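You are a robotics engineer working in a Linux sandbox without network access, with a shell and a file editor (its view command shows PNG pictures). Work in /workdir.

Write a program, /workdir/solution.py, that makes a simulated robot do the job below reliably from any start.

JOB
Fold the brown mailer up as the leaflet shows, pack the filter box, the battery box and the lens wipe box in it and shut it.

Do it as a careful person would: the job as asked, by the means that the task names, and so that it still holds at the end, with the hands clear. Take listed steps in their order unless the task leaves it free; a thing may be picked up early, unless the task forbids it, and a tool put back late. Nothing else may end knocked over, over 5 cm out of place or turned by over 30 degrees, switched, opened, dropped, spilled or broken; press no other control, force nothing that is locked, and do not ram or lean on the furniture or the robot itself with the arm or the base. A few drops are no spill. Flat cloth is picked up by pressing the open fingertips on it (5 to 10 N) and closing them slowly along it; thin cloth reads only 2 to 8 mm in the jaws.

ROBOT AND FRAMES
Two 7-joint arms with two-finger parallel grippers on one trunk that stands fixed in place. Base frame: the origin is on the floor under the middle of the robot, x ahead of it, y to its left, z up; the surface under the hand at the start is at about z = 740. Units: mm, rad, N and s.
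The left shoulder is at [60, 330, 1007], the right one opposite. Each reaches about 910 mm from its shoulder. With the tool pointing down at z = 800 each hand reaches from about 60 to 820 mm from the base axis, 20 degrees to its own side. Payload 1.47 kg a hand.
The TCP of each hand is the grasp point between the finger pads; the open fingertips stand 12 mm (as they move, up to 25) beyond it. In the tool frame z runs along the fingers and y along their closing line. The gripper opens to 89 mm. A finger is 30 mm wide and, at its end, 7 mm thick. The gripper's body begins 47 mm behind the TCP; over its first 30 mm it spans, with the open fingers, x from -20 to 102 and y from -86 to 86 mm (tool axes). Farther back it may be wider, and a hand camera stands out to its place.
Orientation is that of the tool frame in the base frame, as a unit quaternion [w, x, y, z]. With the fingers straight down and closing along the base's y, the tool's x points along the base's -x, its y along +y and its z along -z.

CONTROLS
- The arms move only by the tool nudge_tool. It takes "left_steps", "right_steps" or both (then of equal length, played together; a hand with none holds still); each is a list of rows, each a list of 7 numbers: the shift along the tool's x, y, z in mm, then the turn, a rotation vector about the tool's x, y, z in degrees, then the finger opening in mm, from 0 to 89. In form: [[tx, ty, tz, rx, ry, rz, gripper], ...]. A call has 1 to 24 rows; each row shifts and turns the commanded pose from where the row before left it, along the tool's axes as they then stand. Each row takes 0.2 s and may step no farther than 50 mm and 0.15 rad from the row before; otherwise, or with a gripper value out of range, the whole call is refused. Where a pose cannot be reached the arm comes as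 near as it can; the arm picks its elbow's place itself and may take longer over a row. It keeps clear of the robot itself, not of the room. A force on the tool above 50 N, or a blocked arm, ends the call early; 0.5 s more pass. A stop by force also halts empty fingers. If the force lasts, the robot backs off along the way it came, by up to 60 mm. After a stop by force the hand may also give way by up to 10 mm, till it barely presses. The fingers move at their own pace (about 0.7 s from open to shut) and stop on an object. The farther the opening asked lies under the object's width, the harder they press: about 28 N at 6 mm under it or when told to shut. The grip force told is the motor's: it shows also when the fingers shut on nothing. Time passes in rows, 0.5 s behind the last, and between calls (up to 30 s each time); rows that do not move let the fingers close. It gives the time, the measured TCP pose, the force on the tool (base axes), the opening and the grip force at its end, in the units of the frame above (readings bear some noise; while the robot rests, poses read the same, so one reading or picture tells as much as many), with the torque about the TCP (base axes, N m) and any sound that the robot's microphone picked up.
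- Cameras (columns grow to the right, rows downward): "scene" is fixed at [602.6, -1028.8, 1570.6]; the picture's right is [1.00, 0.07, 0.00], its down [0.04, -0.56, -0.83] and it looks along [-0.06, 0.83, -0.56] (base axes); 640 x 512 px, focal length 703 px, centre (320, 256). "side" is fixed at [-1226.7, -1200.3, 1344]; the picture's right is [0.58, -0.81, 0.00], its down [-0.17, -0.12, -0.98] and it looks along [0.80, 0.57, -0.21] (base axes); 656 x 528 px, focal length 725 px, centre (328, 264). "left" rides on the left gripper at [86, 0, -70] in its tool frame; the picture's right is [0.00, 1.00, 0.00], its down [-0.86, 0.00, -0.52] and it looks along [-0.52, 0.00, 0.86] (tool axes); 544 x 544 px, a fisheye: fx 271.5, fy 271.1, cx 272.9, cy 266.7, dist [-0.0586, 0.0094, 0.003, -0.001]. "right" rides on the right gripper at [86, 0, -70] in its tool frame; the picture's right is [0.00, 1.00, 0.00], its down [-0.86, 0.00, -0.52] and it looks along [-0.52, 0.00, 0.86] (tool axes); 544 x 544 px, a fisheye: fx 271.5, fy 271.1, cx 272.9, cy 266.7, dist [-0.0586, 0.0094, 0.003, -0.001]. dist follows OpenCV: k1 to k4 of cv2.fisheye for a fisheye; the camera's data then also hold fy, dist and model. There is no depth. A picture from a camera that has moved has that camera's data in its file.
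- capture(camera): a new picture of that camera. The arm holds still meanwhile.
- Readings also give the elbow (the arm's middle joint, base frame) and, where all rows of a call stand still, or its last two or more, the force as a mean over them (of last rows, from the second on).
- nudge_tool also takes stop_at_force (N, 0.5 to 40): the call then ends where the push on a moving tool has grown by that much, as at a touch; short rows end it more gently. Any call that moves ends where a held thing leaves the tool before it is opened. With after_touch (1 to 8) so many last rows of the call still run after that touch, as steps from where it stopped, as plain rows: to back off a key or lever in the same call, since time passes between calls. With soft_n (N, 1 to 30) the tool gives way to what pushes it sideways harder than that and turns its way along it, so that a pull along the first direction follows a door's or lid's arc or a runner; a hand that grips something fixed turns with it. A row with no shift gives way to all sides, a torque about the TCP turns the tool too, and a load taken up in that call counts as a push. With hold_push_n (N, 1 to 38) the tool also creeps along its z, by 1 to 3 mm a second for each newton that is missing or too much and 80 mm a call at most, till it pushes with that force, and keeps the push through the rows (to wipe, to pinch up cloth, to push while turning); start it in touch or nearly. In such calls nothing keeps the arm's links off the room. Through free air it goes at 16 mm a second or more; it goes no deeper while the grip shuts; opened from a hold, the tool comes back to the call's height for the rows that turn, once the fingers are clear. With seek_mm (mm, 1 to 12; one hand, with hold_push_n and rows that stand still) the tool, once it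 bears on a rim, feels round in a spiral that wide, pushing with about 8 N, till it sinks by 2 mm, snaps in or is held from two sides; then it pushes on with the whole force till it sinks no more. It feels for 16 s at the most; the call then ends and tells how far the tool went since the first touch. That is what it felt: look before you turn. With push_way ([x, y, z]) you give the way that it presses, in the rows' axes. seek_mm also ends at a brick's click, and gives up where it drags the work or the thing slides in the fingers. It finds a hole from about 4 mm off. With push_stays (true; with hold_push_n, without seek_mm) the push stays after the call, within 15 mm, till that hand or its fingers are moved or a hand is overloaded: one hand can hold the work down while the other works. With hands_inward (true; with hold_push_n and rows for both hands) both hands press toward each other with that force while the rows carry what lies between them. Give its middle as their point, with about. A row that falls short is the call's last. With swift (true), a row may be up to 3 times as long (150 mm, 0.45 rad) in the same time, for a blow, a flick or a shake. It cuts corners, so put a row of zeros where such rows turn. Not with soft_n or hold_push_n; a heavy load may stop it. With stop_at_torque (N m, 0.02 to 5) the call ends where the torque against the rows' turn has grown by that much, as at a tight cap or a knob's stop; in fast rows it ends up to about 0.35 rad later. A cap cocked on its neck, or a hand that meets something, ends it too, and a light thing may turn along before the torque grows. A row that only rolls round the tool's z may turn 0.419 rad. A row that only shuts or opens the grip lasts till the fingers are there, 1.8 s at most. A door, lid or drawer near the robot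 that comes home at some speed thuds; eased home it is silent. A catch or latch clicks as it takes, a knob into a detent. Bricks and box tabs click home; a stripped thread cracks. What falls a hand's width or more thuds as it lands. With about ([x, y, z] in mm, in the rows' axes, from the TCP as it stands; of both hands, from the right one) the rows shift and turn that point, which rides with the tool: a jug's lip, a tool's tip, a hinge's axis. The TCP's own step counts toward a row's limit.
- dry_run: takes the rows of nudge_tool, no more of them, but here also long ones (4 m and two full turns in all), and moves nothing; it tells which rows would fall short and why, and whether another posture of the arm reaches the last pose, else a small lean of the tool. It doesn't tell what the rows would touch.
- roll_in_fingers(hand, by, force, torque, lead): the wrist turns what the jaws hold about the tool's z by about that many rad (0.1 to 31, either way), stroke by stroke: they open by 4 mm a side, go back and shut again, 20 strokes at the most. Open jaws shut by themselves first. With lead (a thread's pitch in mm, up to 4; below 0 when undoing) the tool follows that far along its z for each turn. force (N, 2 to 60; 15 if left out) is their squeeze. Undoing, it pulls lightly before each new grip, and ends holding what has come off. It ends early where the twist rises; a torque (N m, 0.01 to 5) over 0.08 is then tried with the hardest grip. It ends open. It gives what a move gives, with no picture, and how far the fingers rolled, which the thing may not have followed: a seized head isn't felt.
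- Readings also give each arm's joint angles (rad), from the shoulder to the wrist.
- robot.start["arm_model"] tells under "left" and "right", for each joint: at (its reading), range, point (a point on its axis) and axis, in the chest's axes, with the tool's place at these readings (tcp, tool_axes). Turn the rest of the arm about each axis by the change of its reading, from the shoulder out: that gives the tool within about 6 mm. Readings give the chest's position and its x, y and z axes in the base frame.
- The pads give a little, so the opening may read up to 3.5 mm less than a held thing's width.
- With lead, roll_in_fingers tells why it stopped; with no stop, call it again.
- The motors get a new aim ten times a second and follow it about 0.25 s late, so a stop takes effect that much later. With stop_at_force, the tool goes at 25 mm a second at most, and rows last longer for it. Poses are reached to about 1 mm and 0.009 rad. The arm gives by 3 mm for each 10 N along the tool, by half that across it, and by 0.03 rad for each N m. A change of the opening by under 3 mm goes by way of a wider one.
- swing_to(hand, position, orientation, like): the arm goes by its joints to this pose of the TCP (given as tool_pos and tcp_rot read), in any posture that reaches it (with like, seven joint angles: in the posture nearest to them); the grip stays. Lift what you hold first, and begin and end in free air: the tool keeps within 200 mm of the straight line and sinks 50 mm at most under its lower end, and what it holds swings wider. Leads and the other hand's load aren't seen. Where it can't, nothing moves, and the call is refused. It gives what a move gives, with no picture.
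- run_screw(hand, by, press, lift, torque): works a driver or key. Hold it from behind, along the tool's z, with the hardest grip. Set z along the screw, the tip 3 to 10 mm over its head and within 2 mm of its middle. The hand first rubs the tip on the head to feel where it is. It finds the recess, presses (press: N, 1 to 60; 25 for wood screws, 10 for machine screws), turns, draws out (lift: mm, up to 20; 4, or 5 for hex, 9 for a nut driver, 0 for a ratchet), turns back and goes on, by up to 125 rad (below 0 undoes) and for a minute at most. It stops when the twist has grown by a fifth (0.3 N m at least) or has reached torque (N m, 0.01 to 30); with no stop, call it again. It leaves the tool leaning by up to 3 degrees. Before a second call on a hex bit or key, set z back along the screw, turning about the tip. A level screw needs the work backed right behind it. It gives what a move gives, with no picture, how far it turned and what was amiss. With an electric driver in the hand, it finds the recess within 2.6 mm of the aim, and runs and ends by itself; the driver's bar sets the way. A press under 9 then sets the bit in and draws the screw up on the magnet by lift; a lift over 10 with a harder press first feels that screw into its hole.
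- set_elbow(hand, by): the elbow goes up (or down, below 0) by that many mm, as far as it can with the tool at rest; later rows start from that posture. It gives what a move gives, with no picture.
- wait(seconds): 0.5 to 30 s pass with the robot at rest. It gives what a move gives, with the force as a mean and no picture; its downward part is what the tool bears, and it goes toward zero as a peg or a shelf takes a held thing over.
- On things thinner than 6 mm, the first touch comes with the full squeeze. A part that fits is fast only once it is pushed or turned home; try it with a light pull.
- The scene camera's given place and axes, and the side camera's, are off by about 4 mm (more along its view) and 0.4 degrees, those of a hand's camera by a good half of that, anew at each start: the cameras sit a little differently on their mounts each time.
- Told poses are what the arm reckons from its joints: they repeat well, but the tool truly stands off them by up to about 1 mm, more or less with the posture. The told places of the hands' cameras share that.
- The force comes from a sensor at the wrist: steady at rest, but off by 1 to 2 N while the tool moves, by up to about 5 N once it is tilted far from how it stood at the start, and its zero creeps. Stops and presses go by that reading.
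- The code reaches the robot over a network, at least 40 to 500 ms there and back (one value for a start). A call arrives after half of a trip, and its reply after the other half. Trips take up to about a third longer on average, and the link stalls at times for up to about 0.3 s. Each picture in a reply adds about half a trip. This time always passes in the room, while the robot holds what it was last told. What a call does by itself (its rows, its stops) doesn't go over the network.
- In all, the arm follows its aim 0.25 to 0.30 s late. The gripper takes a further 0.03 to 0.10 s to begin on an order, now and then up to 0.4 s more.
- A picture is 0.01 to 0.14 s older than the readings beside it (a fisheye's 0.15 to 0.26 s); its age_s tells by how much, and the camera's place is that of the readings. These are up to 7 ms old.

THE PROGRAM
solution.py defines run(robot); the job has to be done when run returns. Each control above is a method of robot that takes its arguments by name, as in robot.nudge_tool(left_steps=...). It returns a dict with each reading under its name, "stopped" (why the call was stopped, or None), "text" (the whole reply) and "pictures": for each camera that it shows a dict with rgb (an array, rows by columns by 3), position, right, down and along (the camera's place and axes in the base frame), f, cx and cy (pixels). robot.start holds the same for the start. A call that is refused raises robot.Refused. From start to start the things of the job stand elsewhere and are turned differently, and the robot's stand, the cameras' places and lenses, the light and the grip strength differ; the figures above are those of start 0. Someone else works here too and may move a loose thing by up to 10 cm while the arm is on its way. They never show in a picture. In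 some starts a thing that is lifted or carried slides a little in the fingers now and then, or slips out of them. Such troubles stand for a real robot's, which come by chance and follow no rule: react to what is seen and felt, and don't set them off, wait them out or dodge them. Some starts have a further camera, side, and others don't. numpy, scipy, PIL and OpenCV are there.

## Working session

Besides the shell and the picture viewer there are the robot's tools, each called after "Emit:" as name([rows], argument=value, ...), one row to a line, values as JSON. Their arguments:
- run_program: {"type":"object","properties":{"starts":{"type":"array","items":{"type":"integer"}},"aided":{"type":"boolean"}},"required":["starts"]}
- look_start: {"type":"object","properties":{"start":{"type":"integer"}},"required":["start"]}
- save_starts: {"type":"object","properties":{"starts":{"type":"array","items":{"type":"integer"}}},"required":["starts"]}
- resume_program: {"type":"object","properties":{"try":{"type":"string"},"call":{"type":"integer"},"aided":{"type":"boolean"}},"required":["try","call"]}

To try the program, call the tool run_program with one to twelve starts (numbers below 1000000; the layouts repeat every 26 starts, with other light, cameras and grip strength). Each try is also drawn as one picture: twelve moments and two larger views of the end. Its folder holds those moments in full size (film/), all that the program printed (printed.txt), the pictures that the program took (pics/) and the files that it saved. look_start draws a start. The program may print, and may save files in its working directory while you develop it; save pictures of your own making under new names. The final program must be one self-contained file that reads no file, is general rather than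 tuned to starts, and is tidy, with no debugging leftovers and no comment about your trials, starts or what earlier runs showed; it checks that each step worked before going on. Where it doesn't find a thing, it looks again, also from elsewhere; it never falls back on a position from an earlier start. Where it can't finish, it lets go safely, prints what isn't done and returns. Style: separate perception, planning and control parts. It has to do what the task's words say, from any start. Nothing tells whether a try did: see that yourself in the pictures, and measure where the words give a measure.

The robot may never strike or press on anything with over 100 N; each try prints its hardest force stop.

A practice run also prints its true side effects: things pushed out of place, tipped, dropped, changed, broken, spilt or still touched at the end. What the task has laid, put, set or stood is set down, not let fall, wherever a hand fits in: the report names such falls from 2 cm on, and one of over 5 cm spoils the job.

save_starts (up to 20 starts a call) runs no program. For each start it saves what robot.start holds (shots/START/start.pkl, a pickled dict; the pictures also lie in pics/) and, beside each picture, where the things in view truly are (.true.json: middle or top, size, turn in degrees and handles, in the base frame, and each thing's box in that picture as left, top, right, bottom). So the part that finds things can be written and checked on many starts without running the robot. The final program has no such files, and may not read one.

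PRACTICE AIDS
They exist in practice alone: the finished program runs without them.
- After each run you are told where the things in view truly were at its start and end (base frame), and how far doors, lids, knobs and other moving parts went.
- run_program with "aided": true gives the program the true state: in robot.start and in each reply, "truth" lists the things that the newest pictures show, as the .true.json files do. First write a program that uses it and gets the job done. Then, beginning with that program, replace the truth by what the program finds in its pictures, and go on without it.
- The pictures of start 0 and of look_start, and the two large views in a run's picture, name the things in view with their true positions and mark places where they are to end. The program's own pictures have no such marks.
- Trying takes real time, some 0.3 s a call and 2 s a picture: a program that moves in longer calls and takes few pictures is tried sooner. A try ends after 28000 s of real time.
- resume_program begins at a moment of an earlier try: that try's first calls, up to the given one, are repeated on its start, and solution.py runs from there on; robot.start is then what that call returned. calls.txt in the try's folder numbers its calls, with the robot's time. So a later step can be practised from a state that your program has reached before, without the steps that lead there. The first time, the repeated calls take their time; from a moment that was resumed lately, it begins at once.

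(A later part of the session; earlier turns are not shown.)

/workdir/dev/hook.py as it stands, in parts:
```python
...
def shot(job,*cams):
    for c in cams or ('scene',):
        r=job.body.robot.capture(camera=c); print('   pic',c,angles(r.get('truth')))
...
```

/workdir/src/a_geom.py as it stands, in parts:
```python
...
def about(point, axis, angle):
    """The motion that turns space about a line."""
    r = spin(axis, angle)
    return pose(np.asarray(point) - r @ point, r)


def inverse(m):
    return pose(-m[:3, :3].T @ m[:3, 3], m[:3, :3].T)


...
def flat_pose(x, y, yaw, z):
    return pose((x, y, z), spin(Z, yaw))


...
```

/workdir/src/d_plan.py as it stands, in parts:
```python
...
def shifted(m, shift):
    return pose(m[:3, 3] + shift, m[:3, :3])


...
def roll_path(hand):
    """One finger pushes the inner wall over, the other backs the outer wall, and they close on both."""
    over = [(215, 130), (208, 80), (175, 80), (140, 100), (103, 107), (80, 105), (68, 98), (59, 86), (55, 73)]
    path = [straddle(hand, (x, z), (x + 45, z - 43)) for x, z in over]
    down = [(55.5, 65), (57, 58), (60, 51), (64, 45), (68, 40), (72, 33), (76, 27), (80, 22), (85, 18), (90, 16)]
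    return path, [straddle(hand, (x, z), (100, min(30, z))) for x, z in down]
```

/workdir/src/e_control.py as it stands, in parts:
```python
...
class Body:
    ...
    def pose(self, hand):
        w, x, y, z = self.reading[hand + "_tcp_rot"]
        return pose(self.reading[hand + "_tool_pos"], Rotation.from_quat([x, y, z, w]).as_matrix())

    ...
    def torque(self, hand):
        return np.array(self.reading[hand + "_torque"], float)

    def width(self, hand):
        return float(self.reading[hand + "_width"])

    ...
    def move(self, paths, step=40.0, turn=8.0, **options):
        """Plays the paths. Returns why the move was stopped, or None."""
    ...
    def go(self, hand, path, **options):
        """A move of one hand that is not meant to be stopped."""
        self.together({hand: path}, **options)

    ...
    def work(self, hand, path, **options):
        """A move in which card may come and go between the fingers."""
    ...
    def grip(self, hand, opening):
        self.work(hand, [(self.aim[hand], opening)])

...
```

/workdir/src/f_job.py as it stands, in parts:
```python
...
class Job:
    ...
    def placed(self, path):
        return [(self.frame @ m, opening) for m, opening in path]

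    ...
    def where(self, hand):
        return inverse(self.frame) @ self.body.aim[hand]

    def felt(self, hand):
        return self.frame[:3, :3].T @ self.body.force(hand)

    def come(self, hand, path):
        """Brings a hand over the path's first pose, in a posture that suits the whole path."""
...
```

```bash
cd /workdir && cat src/f_job.py dev/hook.py dev/x1.py dev/x2.py dev/build.sh dev/view.py
```

```text
# ---------------------------------------------------------------------------
# The job
# ---------------------------------------------------------------------------

class Job:
    def __init__(self, robot):
        self.body = Body(robot)
        self.frame = None
        self.folds = {}

    def placed(self, path):
        return [(self.frame @ m, opening) for m, opening in path]

    def go(self, hand, path, **options):
        self.body.go(hand, self.placed(path), **options)

    def where(self, hand):
        return inverse(self.frame) @ self.body.aim[hand]

    def felt(self, hand):
        return self.frame[:3, :3].T @ self.body.force(hand)

    def come(self, hand, path):
        """Brings a hand over the path's first pose, in a posture that suits the whole path."""
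        path = self.placed([(upright(path[0][0], CRUISE), path[0][1])] + path)
        joints, cost = best_posture(self.body.arms[hand], [m for m, _ in path])
        if cost > 6.0:
            raise Trouble(f"the {hand} arm does not reach its work")
        self.body.swing(hand, path[0][0], joints)
        self.body.opening[hand] = path[0][1]

    def rise(self, hand, distance=60.0):
        away = drawn_back(self.where(hand), distance)
        self.go(hand, [(away, None), (upright(away, CRUISE), None)])

    def park(self, hand):
        goal = pose((330, -SIDE[hand] * 300, self.frame[2, 3] + CRUISE), spin(Z, 180) @ np.diag([-1.0, 1, -1]))
        self.body.swing(hand, goal, best_posture(self.body.arms[hand], [goal])[0])

    def hold(self, hand, x, y, camera, back=Z):
        """Presses the mailer on the table with the shut fingers."""
        spot = resting(tool_pose(vec(x, y, CARD), back, camera))
        self.come(hand, [(spot, 0.0)])
        self.go(hand, [(shifted(spot, 100 * Z), 0.0), (shifted(spot, 6 * Z), 0.0)])
        free = self.body.force(hand)
        if not self.body.touch(hand, self.frame @ shifted(spot, -6 * Z)):
            raise Trouble("the mailer is not under the hand")
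        self.note("touched", self.where(hand)[:3, 3] - spot[:3, 3])
        self.body.press(hand, 24.0)
        self.note("held", self.where(hand)[:3, 3] - spot[:3, 3], self.body.force(hand) - free)

    def lift(self, hand, crease, camera, pin, then):
        """Raises a flat panel by its edge. The path that is to follow decides the posture."""
        def at(beyond, drop):
            tip = crease.at(crease.reach + beyond, 0) - drop * Z
            return crease.finger(tip, LIFT_LEAN, camera, LIFT_OPENING)
        self.come(hand, [at(8, 0)] + then)
        self.go(hand, [at(8, -90), at(8, -6)])
        free = self.felt(hand)
        self.body.touch(hand, self.frame @ at(8, 7)[0])
        drop = at(8, 0)[0][2, 3] - self.where(hand)[2, 3] + 0.7
        self.go(hand, [at(8, drop), at(-5, drop)], step=3)
        for _ in range(3):
            push = (self.felt(hand) - free) @ crease.out
            self.note("lift", drop, self.felt(hand) - free, self.felt(OTHER[hand]))
            if abs(push - pin) < 1.5:
                break
            crease.point += crease.out * (push - pin) / 2.0
            self.go(hand, [at(-5, drop)], step=3)
        path = lifting_path(crease, camera, drop)
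        self.go(hand, path[:3], step=4)
        self.note("lifting", self.felt(hand) - free)
        self.go(hand, path[3:6], step=4)
        self.note("lifting", self.felt(hand) - free)
        self.go(hand, path[6:], step=6)
        self.note("lifted")

    def overbend(self, hand, there, back, seconds=5.0):
        """Holds a crease bent past its mark until it has taken the fold, and eases it back."""
        self.go(hand, there, step=10, turn=5)
        self.body.wait(seconds)
        self.note("peak", self.felt(hand))
        self.go(hand, back, step=10, turn=5)

    def raise_wall(self, wall):
        end = END[wall]
        crease = Crease(f"right {wall} ear", along=end * (FLOOR_Y + 26))
        there, back = wall_path(wall)
        self.hold("left", -20, end * (FLOOR_Y + 22), -X)
        self.lift("right", crease, end * Y, 8.0, there)
        self.go("right", shovel_path(crease, end * Y, 60) + [ear_grasp(wall, 0, 60, LIFT_OPENING)], step=8)
        self.body.grip("right", 0)
        self.note("grasp", self.body.width("right"))
        self.rise("left")
        self.park("left")
        self.overbend("right", there, back, 6.0)
        self.body.grip("right", 30)
        self.rise("right")
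        self.note("risen")

    def hold_floor(self, hand):
        side = SIDE[hand]
        self.hold(hand, side * 45, 0, side * X, vec(side * sin(15), 0, cos(15)))

    def hold_ears(self, hand):
        path = squaring_path(hand)
        self.come(hand, path)
        self.go(hand, path[:2])
        for stop in path[2:-1]:
            self.go(hand, [stop], step=1.5)
            self.note("square", self.body.width(hand), self.felt(hand))
        if not self.body.touch(hand, self.frame @ path[-1][0], 4.0):
            raise Trouble("the ears are not under the hand")
        self.note("touched", self.where(hand)[:3, 3], self.felt(hand))
        self.body.press(hand, 12.0)
        self.note("held", self.where(hand)[:3, 3], self.felt(hand))

    def fold_ear(self, hand, wall):
        there, back = ear_path(hand, wall)
        self.come(hand, there)
        self.go(hand, there[:2])
        for stop in there[2:]:
            self.go(hand, [stop], step=8)
            self.note("ear", self.felt(hand))
        self.body.wait(4)
        self.go(hand, back, step=10)
        self.rise(hand)
        self.note("ear done")

    def raise_side(self, hand):
        crease = Crease(f"{hand} inner")
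        there, back = side_path(hand)
        self.lift(hand, crease, Y, 9.0, there)
        self.go(hand, shovel_path(crease, Y, 75) + [inner_grasp(hand, 0, 67, LIFT_OPENING)], step=8)
        self.body.grip(hand, 0)
        self.note("grasp", self.body.width(hand), self.felt(hand))
        self.overbend(hand, there, back, 3.0)
        self.body.grip(hand, 30)
        self.note("open", self.felt(hand))
        self.rise(hand)
        self.note("risen")

    def roll_side(self, hand):
        over, down = roll_path(hand)
        self.come(hand, over + down)
        self.go(hand, over[:2])
        self.go(hand, over[2:], step=8)
        self.note("over", self.felt(hand))
        self.body.work(hand, self.placed(down), step=4, turn=4)
        self.body.grip(hand, 0)
        self.note("pinch", self.body.width(hand), self.felt(hand))
        self.rise(OTHER[hand])
        self.note("let go", self.body.width(hand), self.felt(hand))
        above = self.body.aim[hand]
        for _ in range(3):
            self.body.grip(hand, self.body.width(hand) - 2)
            self.note("light", self.body.width(hand), self.felt(hand))
            self.body.bear_down(hand, 34, 12)
            self.note("pressed", self.body.width(hand), self.felt(hand), self.where(hand)[:3, 3])
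            self.body.work(hand, [(shifted(self.body.aim[hand], 4 * Z), None)], step=2)
            self.body.grip(hand, 0)
            self.note("pinch", self.body.width(hand), self.felt(hand))
        self.body.grip(hand, 30)
        self.rise(hand)
        self.note("rolled")


np.set_printoptions(suppress=True, precision=1, linewidth=200)
AB={'left':'L','right':'R','front':'f','back':'b','inner':'in','outer':'out','wall':'','lid':'lid','tuck':'tuck','flap':'','ear':'e','wing':'w','top':'top'}
def angles(truth):
    o=[]
    for t in truth or []:
        if 'now' in t and abs(t['now'])>0.9: o.append(''.join(AB[x] for x in t['name'].split()[2:])+'=%.0f'%t['now'])
        if t['name']=='brown mailer': o.append('~%d,%d,%d y%.0f'%(*t['centre'],t['yaw'])+(' t%.0f'%t['tilt'] if t['tilt'] else ''))
    return ' '.join(sorted(o))
_seen={}
def _note(self,tag,*v):
    out=[]
    for a in angles(self.body.reading.get('truth')).replace(' y','_y').replace(' t0','').split():
        k=a.split('=')[0] if '=' in a else '~'
        if _seen.get(k)!=a: out.append(a)
        _seen[k]=a
    print('%5.1f'%self.body.reading['time'],tag,*[np.round(x,1) if not isinstance(x,str) else x for x in v],'|',*out)
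Job.note=_note
def shot(job,*cams):
    for c in cams or ('scene',):
        r=job.body.robot.capture(camera=c); print('   pic',c,angles(r.get('truth')))
def true_folds(truth):
    f={}
    for t in truth:
        if 'now' in t:
            n=t['name'][13:].replace(' wall top',' top').replace(' wall','').replace('lid wing','wing').replace(' flap','')
            f[n]=t['now']
    return f
def true_frame(truth):
    """mailer frame from the rounded truth"""
    m=[t for t in truth if t['name']=='brown mailer'][0]
    f=true_folds(truth); P=[((0,0,0),m['centre'])]
    for t,n in zip([t for t in truth if 'now' in t],f):
        if n in('front','back','left outer','right outer') or (n.split()[-1] in('top','inner') and n.split()[0]+' outer' in f):
            P.append((carry(panel_pose(PANELS[n][0],f),vec(*PANELS[n][1],MID)),t['pivot']))
    a=np.array([p for p,_ in P],float); b=np.array([p for _,p in P],float)
    r=least_squares(lambda v:np.r_[(carry(flat_pose(*v,740),a)-b)[:,:2].ravel(),v[2]-m['yaw']],[*m['centre'][:2],m['yaw']]).x
    return flat_pose(*r,740)
def refresh(job,cam='scene'):
    t=job.body.robot.capture(camera=cam)['truth']; print('   ',angles(t)); job.frame=true_frame(t); job.folds.update(true_folds(t))
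def begin(robot):
    job=Job(robot); job.frame=true_frame(robot.start['truth']); job.folds=true_folds(robot.start['truth']); return job

_move=Body.move
def _moved(self,*a,**k):
    r=_move(self,*a,**k)
    for l in self.reading['text'].split('\n'):
        if not l.startswith(('time','left','right','chest','truth')) and l.strip() and not r: print('   >>',l[:160])
    return r
Body.move=_moved
def run(robot):
    job=begin(robot)
    try:
        for w in END:
            job.raise_wall(w); job.park('right'); refresh(job)
        job.hold_floor('right')
        for w in END: job.fold_ear('left',w)
        job.park('left'); job.rise('right'); job.park('right'); refresh(job)
        job.hold_floor('left')
        for w in END: job.fold_ear('right',w)
        job.raise_side('right')
        refresh(job)
        job.roll_side('right')
        job.park('right')
        refresh(job)
    except Trouble as e: print('TROUBLE',e); shot(job)
def run(robot):
    job=Job(robot); job.frame=flat_pose(516.2,-9.2,-86.2,740); b=job.body
    b.opening['left']=28
    try:
        job.roll_side('right')
        job.park('right'); job.park('left')
        refresh(job)
    except Trouble as e: print('TROUBLE',e); shot(job)
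#!/bin/bash
# build.sh [experiment]  -> solution.py
cd /workdir
if [ -z "$1" ]; then cat src/[a-z]_*.py > solution.py; else cat src/[a-z]_*.py dev/hook.py dev/$1.py > solution.py; fi
python3 -c "compile(open('/workdir/solution.py').read(),'s','exec')"
"""offline clearance model and drawing"""
import sys,pickle; sys.path.insert(0,'/workdir/dev')
exec(''.join(open('/workdir/src/'+f).read() for f in ('a_geom.py','b_model.py','c_see.py','d_plan.py')))
np.set_printoptions(suppress=True,precision=1,linewidth=170)
from scipy.spatial import ConvexHull, cKDTree
def boxp(x0,x1,y0,y1,z0,z1): return np.array([[x,y,z] for x in(x0,x1) for y in(y0,y1) for z in(z0,z1)],float)
def grip_parts(w):
    t=tip_reach(w); P={}
    for s in(-1,1):
        h=w/2
        P['fin%d'%s]=np.vstack([boxp(-15,15,h,h+7,t-1,t),boxp(-16,16,h,h+10,t-38,t-37)])*[1,s,1]
        P['kn%d'%s]=np.vstack([boxp(-16,16,h+2,h+18,t-40,t-38),boxp(-14,14,h+10,h+33,t-67,t-56)])*[1,s,1]
        P['lk%d'%s]=np.vstack([boxp(-8,8,h+20,h+33+8*w/89,t-67,t-60),boxp(-8,8,30,45+20*w/89,-95,-85)])*[1,s,1]
    P['body']=np.vstack([boxp(-20,28,-42,42,-48,-47),boxp(-30,34,-50,50,-90,-89),boxp(-37,37,-38,38,-150,-149)])
    P['cam']=np.array([[x,y,z] for x,z in((76,-76),(102,-61),(114,-85),(88,-100)) for y in(-16,16)],float)
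    P['arm']=np.array([[x,y,z] for x,z in((38,-115),(38,-126),(86,-98),(82,-88)) for y in(-8,8)],float)
    P['box']=boxp(-58,-30,-17,17,-120,-77)
    P['wrist']=np.array([[42*cos(a),42*sin(a),z] for a in range(0,360,45) for z in(-150,-290)])
    return P
_c={}
def hull_pts(V,d=4):
    H=ConvexHull(V); out=[]
    for s in H.simplices:
        a,b,c=V[s]; n=int(max(np.linalg.norm(a-b),np.linalg.norm(a-c),np.linalg.norm(b-c))/d)+1
        i,j=np.meshgrid(np.arange(n+1),np.arange(n+1)); m=i+j<=n
        out.append(a+(b-a)*(i[m]/n)[:,None]+(c-a)*(j[m]/n)[:,None])
    o=np.vstack(out); return o[np.unique((o/d*1.3).round(),axis=0,return_index=True)[1]]
def grip_cloud(w):
    k=round(w/2)
    if k not in _c:
        P=grip_parts(2*k); L=[(n,hull_pts(v,2.5 if n[:3]=='fin' else 5)) for n,v in P.items()]
        _c[k]=(np.vstack([p for n,p in L]),np.array([n for n,p in L for _ in p]))
    return _c[k]
_p={}
def panel_pts(n):
    if n not in _p:
        o=np.array(PANELS[n][3],np.float32); lo,hi=o.min(0),o.max(0)
        G=[(x,y,MID) for x in np.linspace(lo[0],hi[0],int((hi[0]-lo[0])/3)+2) for y in np.linspace(lo[1],hi[1],int((hi[1]-lo[1])/3)+2) if cv2.pointPolygonTest(o,(float(x),float(y)),True)>-0.5]
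        _p[n]=np.array(G)
    return _p[n]
def clear(tools,folds,lim=8):
    """tools: [(T,w)] in mailer frame -> {pair: distance} under lim"""
    res={}; C=[]
    for i,(T,w) in enumerate(tools):
        p,l=grip_cloud(w); q=carry(T,p); C.append((q,l)); tr=cKDTree(q)
        for part in set(l):
            z=q[l==part,2].min()
            if z<lim and part[:3]!='fin': res[f'{i}{part}-table']=z
        for n in PANELS:
            d,j=tr.query(carry(panel_pose(n,folds),panel_pts(n)),distance_upper_bound=lim+1.5)
            m=np.isfinite(d)
            for dd,jj in zip(d[m],j[m]):
                k=f'{i}{l[jj]}-{n}'; res[k]=min(res.get(k,99),dd-1.5)
    if len(C)==2:
        d,j=cKDTree(C[0][0]).query(C[1][0]); k=d.argmin()
        if d[k]<40: res[f'HH {C[0][1][j[k]]}-{C[1][1][k]}']=d[k]
    return res
def draw(tools,folds,views=((0,0),(90,0),(0,89.9),(35,30)),S=0.9,size=420,ctr=(0,30,110)):
    F=[]
    for n in PANELS:
        o=np.array(PANELS[n][3],float); F.append((carry(panel_pose(n,folds),np.c_[o,np.full(len(o),MID)]),(90,140,190),1))
    for i,(T,w) in enumerate(tools):
        for n,v in grip_parts(w).items():
            q=carry(T,v)
            for s in ConvexHull(v).simplices: F.append((q[s],((200,120,120),(120,190,120))[i] if n in('body','wrist') else (90,90,90),0))
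    ims=[]
    for az,el in views:
        R=spin(X,el)@spin(Z,-az); im=np.full((size,size,3),255,np.uint8)
        G=[((q-ctr)@R.T,c,e) for q,c,e in F]
        if el==0: cv2.line(im,(0,int(size/2+ctr[2]*S)),(size,int(size/2+ctr[2]*S)),(0,0,0))
        for q,c,e in sorted(G,key=lambda g:-g[0][:,1].mean()):
            n=np.cross(q[1]-q[0],q[2]-q[0]); sh=0.65+0.35*abs(n@unit(vec(.3,-.8,.5)))/(np.linalg.norm(n)+1e-9)
            uv=(np.c_[q[:,0],-q[:,2]]*S+size/2).astype(np.int32); cv2.fillPoly(im,[uv],tuple(x*sh for x in c))
        for q,c,e in G:
            if e: cv2.polylines(im,[(np.c_[q[:,0],-q[:,2]]*S+size/2).astype(np.int32)],True,(0,0,160),1)
        ims.append(im)
    return np.hstack(ims)
def start(s): return pickle.load(open(f'/workdir/shots/{s}/start.pkl','rb'))
def show(res): return ' '.join(f'{k}:{v:.0f}' for k,v in sorted(res.items(),key=lambda x:x[1]))
S8=start(8); ARM={h:Arm(S8,h) for h in HANDS}; M8=flat_pose(519.3,-2.6,-87.8,740)
def feas(h,poses,M=M8,verbose=False):
    P=[M@p for p in poses]; P=[upright(P[0],740+CRUISE)]+P
    j,c=best_posture(ARM[h],P)
    if j is None: print(h,'no posture'); return
    np.set_printoptions(precision=2); J=[]; q=j
    for g in steps_along(P):
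        q,m=ARM[h].solve(g,q); J.append(np.r_[q,m,ARM[h].forward(q)[1][2:,1].max()])
    J=np.array(J); print(h,'cost %.2f'%c,'min',J.min(0),'max',J.max(0))
    if verbose: print(J)
    np.set_printoptions(precision=1)
```

```bash
cd /workdir && ls runs/033_start8 runs/033_start8/pics runs/033_start8/film | head -60; cat dev/crop.py dev/cam.py dev/last.sh dev/mont.py; cat runs/029_start8/printed.txt | tail -50
```

```text
runs/033_start8:
calls.txt
film
film.png
pics
printed.txt
solution.py

runs/033_start8/film:
00_303s.png
01_303s.png
02_320s.png
03_320s.png
04_338s.png
05_338s.png
06_359s.png
07_359s.png
08_359s.png
09_359s.png
10_359s.png
11_359s.png

runs/033_start8/pics:
205_scene.json
205_scene.png
import sys,glob,cv2; sys.path.insert(0,'/workdir/dev')
from mont import mont
d=sorted(glob.glob('/workdir/runs/*'))[-1]
fs=sorted(glob.glob(d+'/pics/*_scene.png'))[-int(sys.argv[1]) if len(sys.argv)>1 else -1:]
x0,y0,x1,y1=(170,120,430,400)
mont([cv2.resize(cv2.imread(f)[y0:y1,x0:x1],None,fx=2.2,fy=2.2,interpolation=cv2.INTER_CUBIC) for f in fs],min(3,len(fs)),'/workdir/dev/m.png')
print(fs)
import numpy as np, cv2, json
class Cam:
    def __init__(s,d):
        s.p=np.array(d['position'],float); s.R=np.array([d['right'],d['down'],d['along']],float)
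        s.f=d['f']; s.fy=d.get('fy',s.f); s.cx=d['cx']; s.cy=d['cy']; s.k=np.array(d['dist']) if d.get('model')=='fisheye' else None
        s.rgb=d.get('rgb')
    def proj(s,P):
        q=(np.asarray(P,float)-s.p)@s.R.T
        if s.k is None: x=q[...,0]/q[...,2]; y=q[...,1]/q[...,2]
        else:
            r=np.hypot(q[...,0],q[...,1])+1e-9; t=np.arctan2(r,q[...,2]); t2=t*t
            td=t*(1+t2*(s.k[0]+t2*(s.k[1]+t2*(s.k[2]+t2*s.k[3])))); x=q[...,0]*td/r; y=q[...,1]*td/r
        return np.stack([s.f*x+s.cx,s.fy*y+s.cy],-1)
    def ray(s,uv):
        uv=np.asarray(uv,float); x=(uv[...,0]-s.cx)/s.f; y=(uv[...,1]-s.cy)/s.fy
        if s.k is None: d=np.stack([x,y,np.ones_like(x)],-1)
        else:
            td=np.hypot(x,y)+1e-9; t=td.copy()
            for _ in range(8):
                t2=t*t; t=td/(1+t2*(s.k[0]+t2*(s.k[1]+t2*(s.k[2]+t2*s.k[3]))))
            d=np.stack([x/td*np.sin(t),y/td*np.sin(t),np.cos(t)],-1)
        d=d@s.R; return d/np.linalg.norm(d,axis=-1,keepdims=True)
    def warp(s,P):
        uv=s.proj(P).astype(np.float32); return cv2.remap(s.rgb,uv[...,0],uv[...,1],cv2.INTER_CUBIC)
def load(path):
    d=json.load(open(path.replace('.png','.json'))); d['rgb']=cv2.imread(path); return Cam(d)
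#!/bin/bash
d=$(ls -d /workdir/runs/* | tail -1); echo $d; cat $d/printed.txt
import sys, cv2, numpy as np
def mont(files, cols, out, scale=1.0, labels=None):
    ims=[cv2.imread(f) if isinstance(f,str) else f for f in files]
    h=max(i.shape[0] for i in ims); w=max(i.shape[1] for i in ims)
    rows=(len(ims)+cols-1)//cols
    M=np.zeros((rows*h,cols*w,3),np.uint8)
    for k,i in enumerate(ims):
        i=i.copy()
        if labels: cv2.putText(i,str(labels[k]),(5,25),0,0.8,(0,255,255),2)
        M[k//cols*h:k//cols*h+i.shape[0],k%cols*w:k%cols*w+i.shape[1]]=i
    if scale!=1: M=cv2.resize(M,None,fx=scale,fy=scale,interpolation=cv2.INTER_AREA if scale<1 else cv2.INTER_CUBIC)
    cv2.imwrite(out,M)
if __name__=='__main__':
    mont(sys.argv[4:],int(sys.argv[2]),sys.argv[1],float(sys.argv[3]))
    Lbe=80 Lfe=84 Rbe=82 Rfe=86 b=66 f=74 ~516,-9,741 y-86
291.8 square 58.4 [-0.8  0.8  3.6] | Lbe=80 Lfe=84 Rbe=82 Rfe=86 b=66 f=79 ~516,-9,741_y-86
297.5 square 45.9 [-0.5 -0.3  4.6] | Lbe=81 Lfe=85 b=72 f=84
298.5 square 39.9 [-0.2  0.1  5. ] | b=76 f=87
299.5 square 32.0 [-0.3 -0.3  5.6] | Rfe=87 b=80 f=91
301.0 square 26.4 [ 0.2 -0.3  4.3] | Rfe=88 b=85 f=92
302.1 touched [-97.8  -0.2  78.3] [-1.  -0.1  3.7] | Rfe=87 b=84 f=91
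304.7 held [-97.7  -2.2  74.8] [-0.7 -1.1 11.5] | Rfe=88 b=87 f=92
311.6 roll 62.2 62.0 [ 0.2  1.7 -2.3] | Rin=26 Rout=41 Rtop=2 b=89
313.6 roll 62.2 62.0 [ 0.5  1.4 -2.3] | Rbe=87 Rfe=89 Rin=27 Rout=60 Rtop=3 ~516,-9,742_y-86
315.6 roll 62.2 62.0 [ 0.7  2.  -1.9] | Rbe=89 Rin=31 Rout=77 Rtop=4
317.0 roll 62.2 62.0 [ 1.2  1.6 -1.9] | Rfe=90 Rin=34 Rout=87 Rtop=6
318.8 roll 62.2 62.0 [ 0.4  2.  -1.7] | Lbe=80 Lfe=84 Rbe=90 Rin=41 Rlidw=-2 Rout=90 Rtop=8 ~516,-9,741_y-86
320.0 roll 62.2 62.0 [ 1.7  2.1 -0.5] | Lbe=81 Rin=56 Rtop=12
321.2 roll 62.2 62.0 [ 1.3  1.3 -0.7] | Rin=73 Rtop=13
322.2 roll 56.6 56.4 [ 0.9  1.2 -0.3] | Rin=85 Rlidw=-3 Rtop=12
323.2 roll 51.3 50.2 [2.5 0.  1.1] | Rin=96
324.5 roll 45.2 43.9 [1.  2.5 0.4] | Lbe=82 Rin=107 Rtop=11
326.0 roll 39.0 39.6 [-0.6  0.8 -0.7] | Rin=116 Rtop=10
327.5 roll 33.5 34.3 [-1.2  0.5 -0.2] | Rin=126
328.6 roll 28.4 28.7 [-0.1  0.2 -0.6] | Lbe=81 Rin=136 Rtop=9 ~515,-8,741_y-86
329.7 roll 24.0 23.8 [ 1.3 -0.9  3.6] | Rin=140 Rtop=13
331.0 roll 20.0 22.4 [ 0.3 -1.4  4.3] | Rin=138 Rtop=17
332.3 roll 15.0 19.1 [-0.7 -1.8  7.4] | Rin=135 Rtop=26 ~516,-9,741_y-86
333.7 roll 10.0 15.5 [-0.3 -1.2  9.4] | Rin=130 Rtop=38
334.6 pinch 11.9 [ 0.3 -1.   4.5] [] | Rin=128 Rout=91 Rtop=46
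342.7 rolled | Lbe=79 Lfe=82 Lout=2 Rfe=88 b=92 lid=-1 ~513,-11,743_y-87 t1
    Lfe=80 Rbe=82 Rfe=86 Rin=79 Rlidw=-1 Rout=51 Rtop=30 ~513,-11,741 y-87
```

View /workdir/start0/pics/000_scene.png

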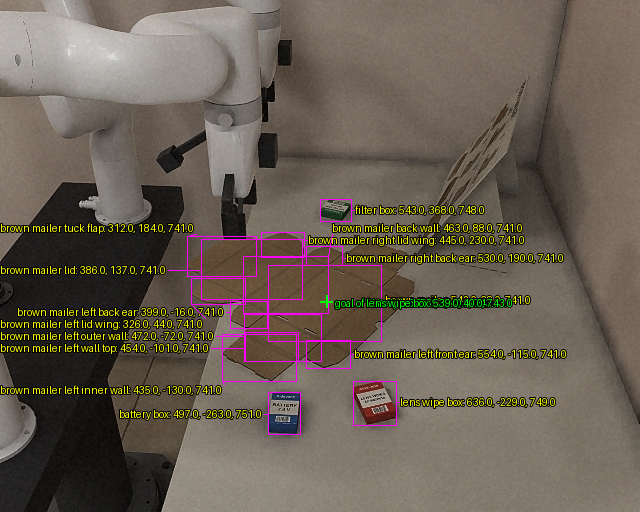

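```bash
cd /workdir && sed -n 148,156p runs/029_start8/calls.txt | cut -c1-220; cat > dev/x2.py <<'EOF'
def run(robot):
    job=Job(robot); job.frame=flat_pose(516.2,-9.2,-86.2,740); b=job.body
    b.opening['left']=28; b.opening['right']=0; h='right'
    def n(t): job.note(t,b.width(h),job.felt(h),job.frame[:3,:3].T@b.torque(h)*100,(inverse(job.frame)@b.pose(h))[:3,3],job.felt('left'))
    try:
        n('start')
        b.move({h:[(b.aim[h],None)]*10},soft_n=3); b.aim[h]=b.pose(h)
        n('soft')
        for i in range(12):
            b.work(h,[(shifted(b.aim[h],-2*Z),None)],step=1)
            n('down')
            if job.felt(h)[2]>38: break
        shot(job,'scene','right','left')
    except Trouble as e: print('TROUBLE',e); shot(job)
EOF
dev/build.sh x2
```

```text
148 329.7 s nudge_tool
149 331.0 s nudge_tool
150 332.3 s nudge_tool
151 333.7 s nudge_tool
152 334.6 s nudge_tool
153 339.2 s wait
154 340.2 s nudge_tool
155 342.7 s nudge_tool
156 347.3 s swing_to
```

Emit:
resume_program(try="029_start8", call=152, aided=true)

```text
start 8: the program ran to its end; ended at 349 s after 16 calls; force stops 0; side effects: spares box left back ear is still touched; spares box right side is still touched; spares box right inner is still touched; spares box left front ear is still touched; picture: runs/034_start8/film.png
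truly, at the start (base frame, mm): brown mailer middle [519.0, -3.0, 741.0], turned -88.0 degrees; filter box middle [422.0, 283.0, 748.0], turned 164.0 degrees; brown mailer inside top [523.0, -2.0, 743.0], turned -88.0 degrees; battery box middle [412.0, -294.0, 751.0], turned -157.0 degrees; lens wipe box middle [686.0, -254.0, 749.0], turned 56.0 degrees; brown mailer right inner wall middle [526.0, -202.0, 741.0], turned to 0.0 degrees (shut 90.0, open 0.0); brown mailer right wall top middle [525.0, -167.0, 741.0], turned to 0.0 degrees (shut 90.0, open 0.0); brown mailer right front ear middle [432.0, -128.0, 741.0], turned to -0.0 degrees (shut 90.0, open 0.0); brown mailer right outer wall middle [524.0, -133.0, 741.0], turned to 0.0 degrees (shut 90.0, open 0.0); brown mailer right back ear middle [615.0, -122.0, 741.0], turned to 0.0 degrees (shut 90.0, open 0.0); brown mailer left front ear middle [423.0, 116.0, 741.0], turned to -0.0 degrees (shut 90.0, open 0.0); brown mailer front wall middle [426.0, -6.0, 741.0], turned to 0.0 degrees (shut 90.0, open 0.0); brown mailer left outer wall middle [515.0, 127.0, 741.0], turned to 0.0 degrees (shut 90.0, open 0.0); brown mailer left wall top middle [513.0, 162.0, 741.0], turned to 0.0 degrees (shut 90.0, open 0.0); brown mailer left inner wall middle [512.0, 196.0, 741.0], turned to 0.0 degrees (shut 90.0, open 0.0); brown mailer right lid wing middle [708.0, -106.0, 741.0], turned to 0.0 degrees (shut 90.0, open 0.0)
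truly, at the end (base frame, mm): brown mailer middle [516.0, -8.0, 741.0], turned -86.0 degrees; filter box middle [422.0, 283.0, 748.0], turned 164.0 degrees; brown mailer inside top [520.0, -8.0, 743.0], turned -86.0 degrees; battery box middle [412.0, -294.0, 751.0], turned -157.0 degrees; lens wipe box middle [686.0, -254.0, 749.0], turned 56.0 degrees; brown mailer right inner wall middle [522.0, -100.0, 777.0], turned to 118.6 degrees (shut 90.0, open 0.0); brown mailer right outer wall middle [523.0, -106.0, 773.0], turned to 90.4 degrees (shut 90.0, open 0.0); brown mailer right wall top middle [523.0, -103.0, 806.0], turned to 61.0 degrees (shut 90.0, open 0.0); brown mailer left front ear middle [475.0, 87.0, 771.0], turned to 84.2 degrees (shut 90.0, open 0.0); brown mailer left back ear middle [542.0, 93.0, 771.0], turned to 81.3 degrees (shut 90.0, open 0.0); brown mailer left outer wall middle [506.0, 121.0, 742.0], turned to 0.1 degrees (shut 90.0, open 0.0); brown mailer left lid wing middle [567.0, 106.0, 865.0], turned to 0.1 degrees (shut 90.0, open 0.0); brown mailer left wall top middle [504.0, 156.0, 742.0], turned to 0.1 degrees (shut 90.0, open 0.0); brown mailer front wall middle [455.0, -13.0, 773.0], turned to 91.4 degrees (shut 90.0, open 0.0); brown mailer right lid wing middle [584.0, -114.0, 865.0], turned to -2.1 degrees (shut 90.0, open 0.0); brown mailer back wall middle [576.0, -4.0, 773.0], turned to 91.4 degrees (shut 90.0, open 0.0)
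truly, parts that move: brown mailer right inner wall turns from 90 (shut) to 0 (open) degrees: 0 at the start, 0 to 128 on the way, 118.6 at the end; brown mailer right wall top turns from 90 (shut) to 0 (open) degrees: 0 at the start, 0 to 61 on the way, 61 at the end; brown mailer right front ear turns from 90 (shut) to 0 (open) degrees: -0 at the start, -0 to -0 on the way, -0 at the end; brown mailer right outer wall turns from 90 (shut) to 0 (open) degrees: 0 at the start, 0 to 90.6 on the way, 90.4 at the end; brown mailer right back ear turns from 90 (shut) to 0 (open) degrees: 0 at the start, 0 to 0 on the way, 0 at the end; brown mailer left front ear turns from 90 (shut) to 0 (open) degrees: -0 at the start, -0 to 84.3 on the way, 84.2 at the end; brown mailer front wall turns from 90 (shut) to 0 (open) degrees: 0 at the start, 0 to 91.5 on the way, 91.4 at the end; brown mailer left outer wall turns from 90 (shut) to 0 (open) degrees: 0 at the start, 0 to 0.2 on the way, 0.1 at the end
334.6 start 11.9 [ 0.3 -1.   4.5] [ -2.8   3.2 -12. ] [ 93.  -15.9  56.2] [-0.6 -0.3 12.3] | Lbe=81 Lfe=84 Rin=128 Rlidw=-3 Rout=91 Rtop=46 b=92 f=92 ~516,-9,741_y-86
337.2 soft 9.2 [-0.   2.6  2. ] [  3.3 -10.2   5. ] [ 94.3 -15.7  54.8] [-0.6 -0.6 12.6] | Rin=122 Rlidw=-2 Rout=90 Rtop=57 b=91 f=91 ~515,-9,741_y-86
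338.2 down 9.2 [ 1.1 -0.2  5.8] [-29.5  -6.1   7. ] [ 94.3 -15.8  54.7] [-0.6 -0.3 12.4] | Rtop=58
339.2 down 9.2 [ 1.2 -1.8 10.2] [-12.7 -10.2   7. ] [ 94.3 -15.8  54.6] [-0.6 -0.4 12.7] | Rin=121
340.2 down 9.2 [ 1.9 -1.8 13.4] [-9.6 -9.4  4. ] [ 94.3 -15.8  54.5] [-0.6  0.1 12.3] | Rtop=59
341.2 down 9.2 [ 2.6 -4.5 18. ] [-19.  -14.8  17. ] [ 94.3 -15.8  54.4] [-0.5  0.3 12.2] | Rin=120 ~516,-9,741_y-86
342.2 down 9.2 [ 3.1 -4.5 20.2] [  6.3 -10.4   7. ] [ 94.3 -15.8  54.3] [-0.4  0.5 11.9] | Rtop=60
343.2 down 9.2 [ 3.7 -6.  24.9] [ -4.9 -13.7  12. ] [ 94.2 -15.7  54.5] [-0.3  0.9 11.8] | ~516,-8,741_y-86
344.2 down 9.2 [ 4.3 -6.8 28.4] [ -8.  -15.5  10. ] [ 94.2 -15.7  54.2] [ 0.1  0.9 11.7] |
345.1 down 9.2 [ 4.4 -7.7 29.6] [  1.1 -14.1  11. ] [ 94.2 -15.8  53.4] [-0.1  0.7 11.9] | Rin=119
346.1 down 9.2 [ 4.6 -7.3 30.2] [-2.6 -8.8 16. ] [ 94.2 -14.8  51.9] [-0.2  0.8 11.6] |
347.1 down 9.2 [ 5.1 -6.8 30.1] [  2.1 -14.2  12. ] [ 94.3 -14.3  49.6] [ 0.1  0.8 11.8] | Rtop=61
348.1 down 9.2 [ 5.  -5.6 30.3] [  2.  -15.2  15. ] [ 94.2 -14.1  48.2] [ 0.1  0.9 11.7] |
349.1 down 9.2 [ 4.8 -5.7 30.5] [  8.9 -17.6  17. ] [ 94.3 -13.5  46.7] [-0.1  0.7 11.8] |
   pic scene Lbe=81 Lfe=84 Rin=119 Rlidw=-2 Rout=90 Rtop=61 b=91 f=91 ~516,-8,741 y-86
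   pic right Lbe=81 Lfe=84 Rin=119 Rlidw=-2 Rout=90 Rtop=61 b=91 f=91 ~516,-8,741 y-86
   pic left Lbe=81 Lfe=84 Rin=119 Rlidw=-2 Rout=90 Rtop=61 b=91 f=91 ~516,-8,741 y-86
```

```bash
cd /workdir && cat > dev/x2.py <<'EOF'
def run(robot):
    job=Job(robot); job.frame=flat_pose(516.2,-9.2,-86.2,740); b=job.body
    b.opening['left']=28; b.opening['right']=0; h='right'
    def n(t): job.note(t,b.width(h),b.reading[h+'_finger_force'],job.felt(h),job.frame[:3,:3].T@b.torque(h)*100,(inverse(job.frame)@b.pose(h))[:3,3],job.felt('left')[2])
    try:
        n('start')
        b.move({h:[(b.aim[h],None)]*10},soft_n=3); b.aim[h]=b.pose(h)
        n('soft')
        b.grip(h,13); n('open')
        b.grip(h,8.5); n('light')
        T=job.where(h); tip=T[:3,3]+24.3*T[:3,2]
        T=about(tip,X,8)@T
        job.go(h,[(T,None)],turn=2); n('tilt')
        b.work(h,[(shifted(b.aim[h],-8*Z),None)],step=2); n('down')
        for i in range(14):
            b.work(h,[(shifted(b.aim[h],-2*Z),None)],step=1)
            n('down')
            if job.felt(h)[2]>38: break
        shot(job,'scene','right','left')
    except Trouble as e: print('TROUBLE',e); shot(job)
EOF
dev/build.sh x2
```

```text
(no output)
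```

Emit:
resume_program(try="029_start8", call=152, aided=true)

```text
start 8: the program ran to its end; ended at 355 s after 20 calls; force stops 0; side effects: spares box left back ear is still touched; spares box right side is still touched; spares box right roll is still touched; spares box right inner is still touched; spares box left front ear is still touched; picture: runs/035_start8/film.png
truly, at the start (base frame, mm): brown mailer middle [519.0, -3.0, 741.0], turned -88.0 degrees; filter box middle [422.0, 283.0, 748.0], turned 164.0 degrees; brown mailer inside top [523.0, -2.0, 743.0], turned -88.0 degrees; battery box middle [412.0, -294.0, 751.0], turned -157.0 degrees; lens wipe box middle [686.0, -254.0, 749.0], turned 56.0 degrees; brown mailer right inner wall middle [526.0, -202.0, 741.0], turned to 0.0 degrees (shut 90.0, open 0.0); brown mailer right wall top middle [525.0, -167.0, 741.0], turned to 0.0 degrees (shut 90.0, open 0.0); brown mailer right front ear middle [432.0, -128.0, 741.0], turned to -0.0 degrees (shut 90.0, open 0.0); brown mailer right outer wall middle [524.0, -133.0, 741.0], turned to 0.0 degrees (shut 90.0, open 0.0); brown mailer right back ear middle [615.0, -122.0, 741.0], turned to 0.0 degrees (shut 90.0, open 0.0); brown mailer left front ear middle [423.0, 116.0, 741.0], turned to -0.0 degrees (shut 90.0, open 0.0); brown mailer front wall middle [426.0, -6.0, 741.0], turned to 0.0 degrees (shut 90.0, open 0.0); brown mailer left outer wall middle [515.0, 127.0, 741.0], turned to 0.0 degrees (shut 90.0, open 0.0); brown mailer left wall top middle [513.0, 162.0, 741.0], turned to 0.0 degrees (shut 90.0, open 0.0); brown mailer left inner wall middle [512.0, 196.0, 741.0], turned to 0.0 degrees (shut 90.0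, open 0.0); brown mailer right lid wing middle [708.0, -106.0, 741.0], turned to 0.0 degrees (shut 90.0, open 0.0)
truly, at the end (base frame, mm): brown mailer middle [517.0, -9.0, 741.0], turned -85.0 degrees; filter box middle [422.0, 283.0, 748.0], turned 164.0 degrees; brown mailer inside top [521.0, -9.0, 743.0], turned -85.0 degrees; battery box middle [412.0, -294.0, 751.0], turned -157.0 degrees; lens wipe box middle [686.0, -254.0, 749.0], turned 56.0 degrees; brown mailer right inner wall middle [524.0, -100.0, 776.0], turned to 113.5 degrees (shut 90.0, open 0.0); brown mailer right outer wall middle [524.0, -107.0, 773.0], turned to 90.1 degrees (shut 90.0, open 0.0); brown mailer right wall top middle [524.0, -104.0, 806.0], turned to 65.0 degrees (shut 90.0, open 0.0); brown mailer left front ear middle [475.0, 86.0, 771.0], turned to 82.9 degrees (shut 90.0, open 0.0); brown mailer left back ear middle [542.0, 93.0, 771.0], turned to 80.3 degrees (shut 90.0, open 0.0); brown mailer left outer wall middle [506.0, 120.0, 742.0], turned to 0.1 degrees (shut 90.0, open 0.0); brown mailer left lid wing middle [567.0, 106.0, 865.0], turned to 0.1 degrees (shut 90.0, open 0.0); brown mailer left wall top middle [504.0, 155.0, 742.0], turned to 0.1 degrees (shut 90.0, open 0.0); brown mailer front wall middle [456.0, -14.0, 773.0], turned to 91.4 degrees (shut 90.0, open 0.0); brown mailer left inner wall middle [501.0, 189.0, 742.0], turned to 0.0 degrees (shut 90.0, open 0.0); brown mailer back wall middle [577.0, -4.0, 773.0], turned to 91.4 degrees (shut 90.0, open 0.0)
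truly, parts that move: brown mailer right inner wall turns from 90 (shut) to 0 (open) degrees: 0 at the start, 0 to 128 on the way, 113.5 at the end; brown mailer right wall top turns from 90 (shut) to 0 (open) degrees: 0 at the start, 0 to 65 on the way, 65 at the end; brown mailer right front ear turns from 90 (shut) to 0 (open) degrees: -0 at the start, -0 to -0 on the way, -0 at the end; brown mailer right outer wall turns from 90 (shut) to 0 (open) degrees: 0 at the start, 0 to 90.6 on the way, 90.1 at the end; brown mailer right back ear turns from 90 (shut) to 0 (open) degrees: 0 at the start, 0 to 0 on the way, 0 at the end; brown mailer left front ear turns from 90 (shut) to 0 (open) degrees: -0 at the start, -0 to 84.3 on the way, 82.9 at the end; brown mailer front wall turns from 90 (shut) to 0 (open) degrees: 0 at the start, 0 to 91.5 on the way, 91.4 at the end; brown mailer left outer wall turns from 90 (shut) to 0 (open) degrees: 0 at the start, 0 to 0.2 on the way, 0.1 at the end
334.6 start 11.9 27.6 [ 0.3 -1.   4.5] [ -2.8   3.2 -12. ] [ 93.  -15.9  56.2] 12.3 | Lbe=81 Lfe=84 Rin=128 Rlidw=-3 Rout=91 Rtop=46 b=92 f=92 ~516,-9,741_y-86
337.2 soft 9.2 26.5 [-0.1  2.9  1.8] [  2.2 -12.2   4. ] [ 94.3 -15.8  54.8] 12.7 | Rin=122 Rlidw=-2 Rout=90 Rtop=57 b=91 f=91 ~515,-9,741_y-86
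338.6 open 13.2 1.2 [-2.3  0.2 -1.2] [-7.3 11.5  0. ] [ 93.3 -16.3  53.6] 12.6 | Rin=123 Rtop=51 ~516,-9,742_y-86
339.8 light 10.6 9.8 [-2.1  0.5 -0.4] [-8.5  7.6 -1. ] [ 94.  -16.2  53.4] 12.6 | Rin=124 Rtop=54
341.8 tilt 10.6 4.5 [1.4 2.4 1.9] [-6.5  8.4  3. ] [ 94.9 -18.   52.8] 12.3 | Lfe=83 Rin=122 Rtop=56 ~517,-9,741_y-85
343.2 down 9.9 4.1 [1.6 1.4 4.3] [-6.9  1.5  5. ] [ 95.2 -18.   46.6] 12.3 | Lbe=80 Rin=121 Rtop=57
344.2 down 9.9 4.2 [2.5 1.8 4.1] [-9.5  7.6  8. ] [ 95.2 -18.   44.2] 12.4 | Rtop=58
345.2 down 9.9 4.0 [1.8 1.2 4. ] [-3.8  3.3  7. ] [ 95.1 -18.   41.9] 12.6 |
346.2 down 9.9 3.9 [2.2 1.8 4.2] [-9.3 10.6 12. ] [ 95.2 -18.1  40.5] 12.2 | Rin=120
347.2 down 9.9 3.7 [2.7 1.5 5.6] [-2.9  2.2 14. ] [ 95.3 -18.1  39.4] 12.5 |
348.1 down 9.9 3.6 [ 2.4  0.8 12.9] [-37.6  -7.5  -2. ] [ 95.3 -18.1  38.9] 12.0 | Rtop=59
349.1 down 9.9 3.9 [ 2.9  0.  15. ] [-87.9 -10.2   6. ] [ 95.2 -18.2  38.5] 12.1 |
350.1 down 9.9 4.5 [ 3.3 -1.  20.4] [-53.3 -17.5  -1. ] [ 95.2 -18.2  38.2] 11.5 | Rin=119 Rtop=60
351.1 down 9.9 4.1 [ 4.  -0.2 24.3] [-111.2  -14.7    4. ] [ 95.2 -18.3  38.1] 11.7 | Rin=118
352.1 down 9.9 4.3 [ 4.6 -0.6 26.3] [-105.6  -21.    14. ] [ 94.9 -18.1  37.9] 12.0 | Rtop=61
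353.1 down 9.9 5.1 [ 3.6 -2.3 29.4] [-76.5 -35.    2. ] [ 94.9 -18.2  37.7] 11.5 | Rin=116 Rtop=62
354.1 down 10.6 5.3 [ 5.2 -3.  33.3] [-125.   -26.8   15. ] [ 94.8 -18.3  37.4] 12.1 | Rin=115 Rtop=63
355.1 down 10.6 5.3 [ 6.1 -4.4 38.5] [-172.6  -33.6   15. ] [ 94.7 -18.5  37.2] 12.2 | Rin=114 Rtop=65
   pic scene Lbe=80 Lfe=83 Rin=114 Rout=90 Rtop=65 b=91 f=91 ~517,-9,741 y-85
   pic right Lbe=80 Lfe=83 Rin=114 Rout=90 Rtop=65 b=91 f=91 ~517,-9,741 y-85
   pic left Lbe=80 Lfe=83 Rin=114 Rout=90 Rtop=65 b=91 f=91 ~517,-9,741 y-85
```

```bash
cd /workdir && python3 - <<'EOF'
import re
p='src/d_plan.py'; s=open(p).read()
s=s.replace("down = [(55.5, 65), (57, 58), (60, 51), (64, 45), (68, 40), (72, 33), (76, 27), (80, 22), (85, 18), (90, 16)]",
"down = [(55.5, 65), (57, 58), (60, 51), (64, 45), (68, 40), (72, 35), (76, 30), (80, 26), (85, 24), (90, 23)]")
open(p,'w').write(s)
EOF
cat > dev/x2.py <<'EOF'
def run(robot):
    job=Job(robot); job.frame=flat_pose(516.2,-9.2,-86.2,740); b=job.body
    b.opening['left']=28; h='right'
    def n(t): job.note(t,b.width(h),b.reading[h+'_finger_force'],job.felt(h),job.frame[:3,:3].T@b.torque(h)*100,(inverse(job.frame)@b.pose(h))[:3,3],job.felt('left')[2])
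    try:
        over, down = roll_path(h)
        job.come(h, over + down)
        job.go(h, over[:2])
        job.go(h, over[2:], step=8)
        b.work(h, job.placed(down), step=4, turn=4)
        n('down')
        b.grip(h,0); n('pinch')
        b.move({h:[(b.aim[h],None)]*10},soft_n=3); b.aim[h]=b.pose(h)
        n('soft')
        b.grip(h,7.5); n('light')
        b.work(h,[(shifted(b.aim[h],-8*Z),None)],step=2); n('down')
        for i in range(16):
            b.work(h,[(shifted(b.aim[h],-2*Z),None)],step=1)
            n('down')
            if job.felt(h)[2]>38: break
        shot(job,'scene','right','left')
    except Trouble as e: print('TROUBLE',e); shot(job)
EOF
dev/build.sh x2
```

```text
(no output)
```

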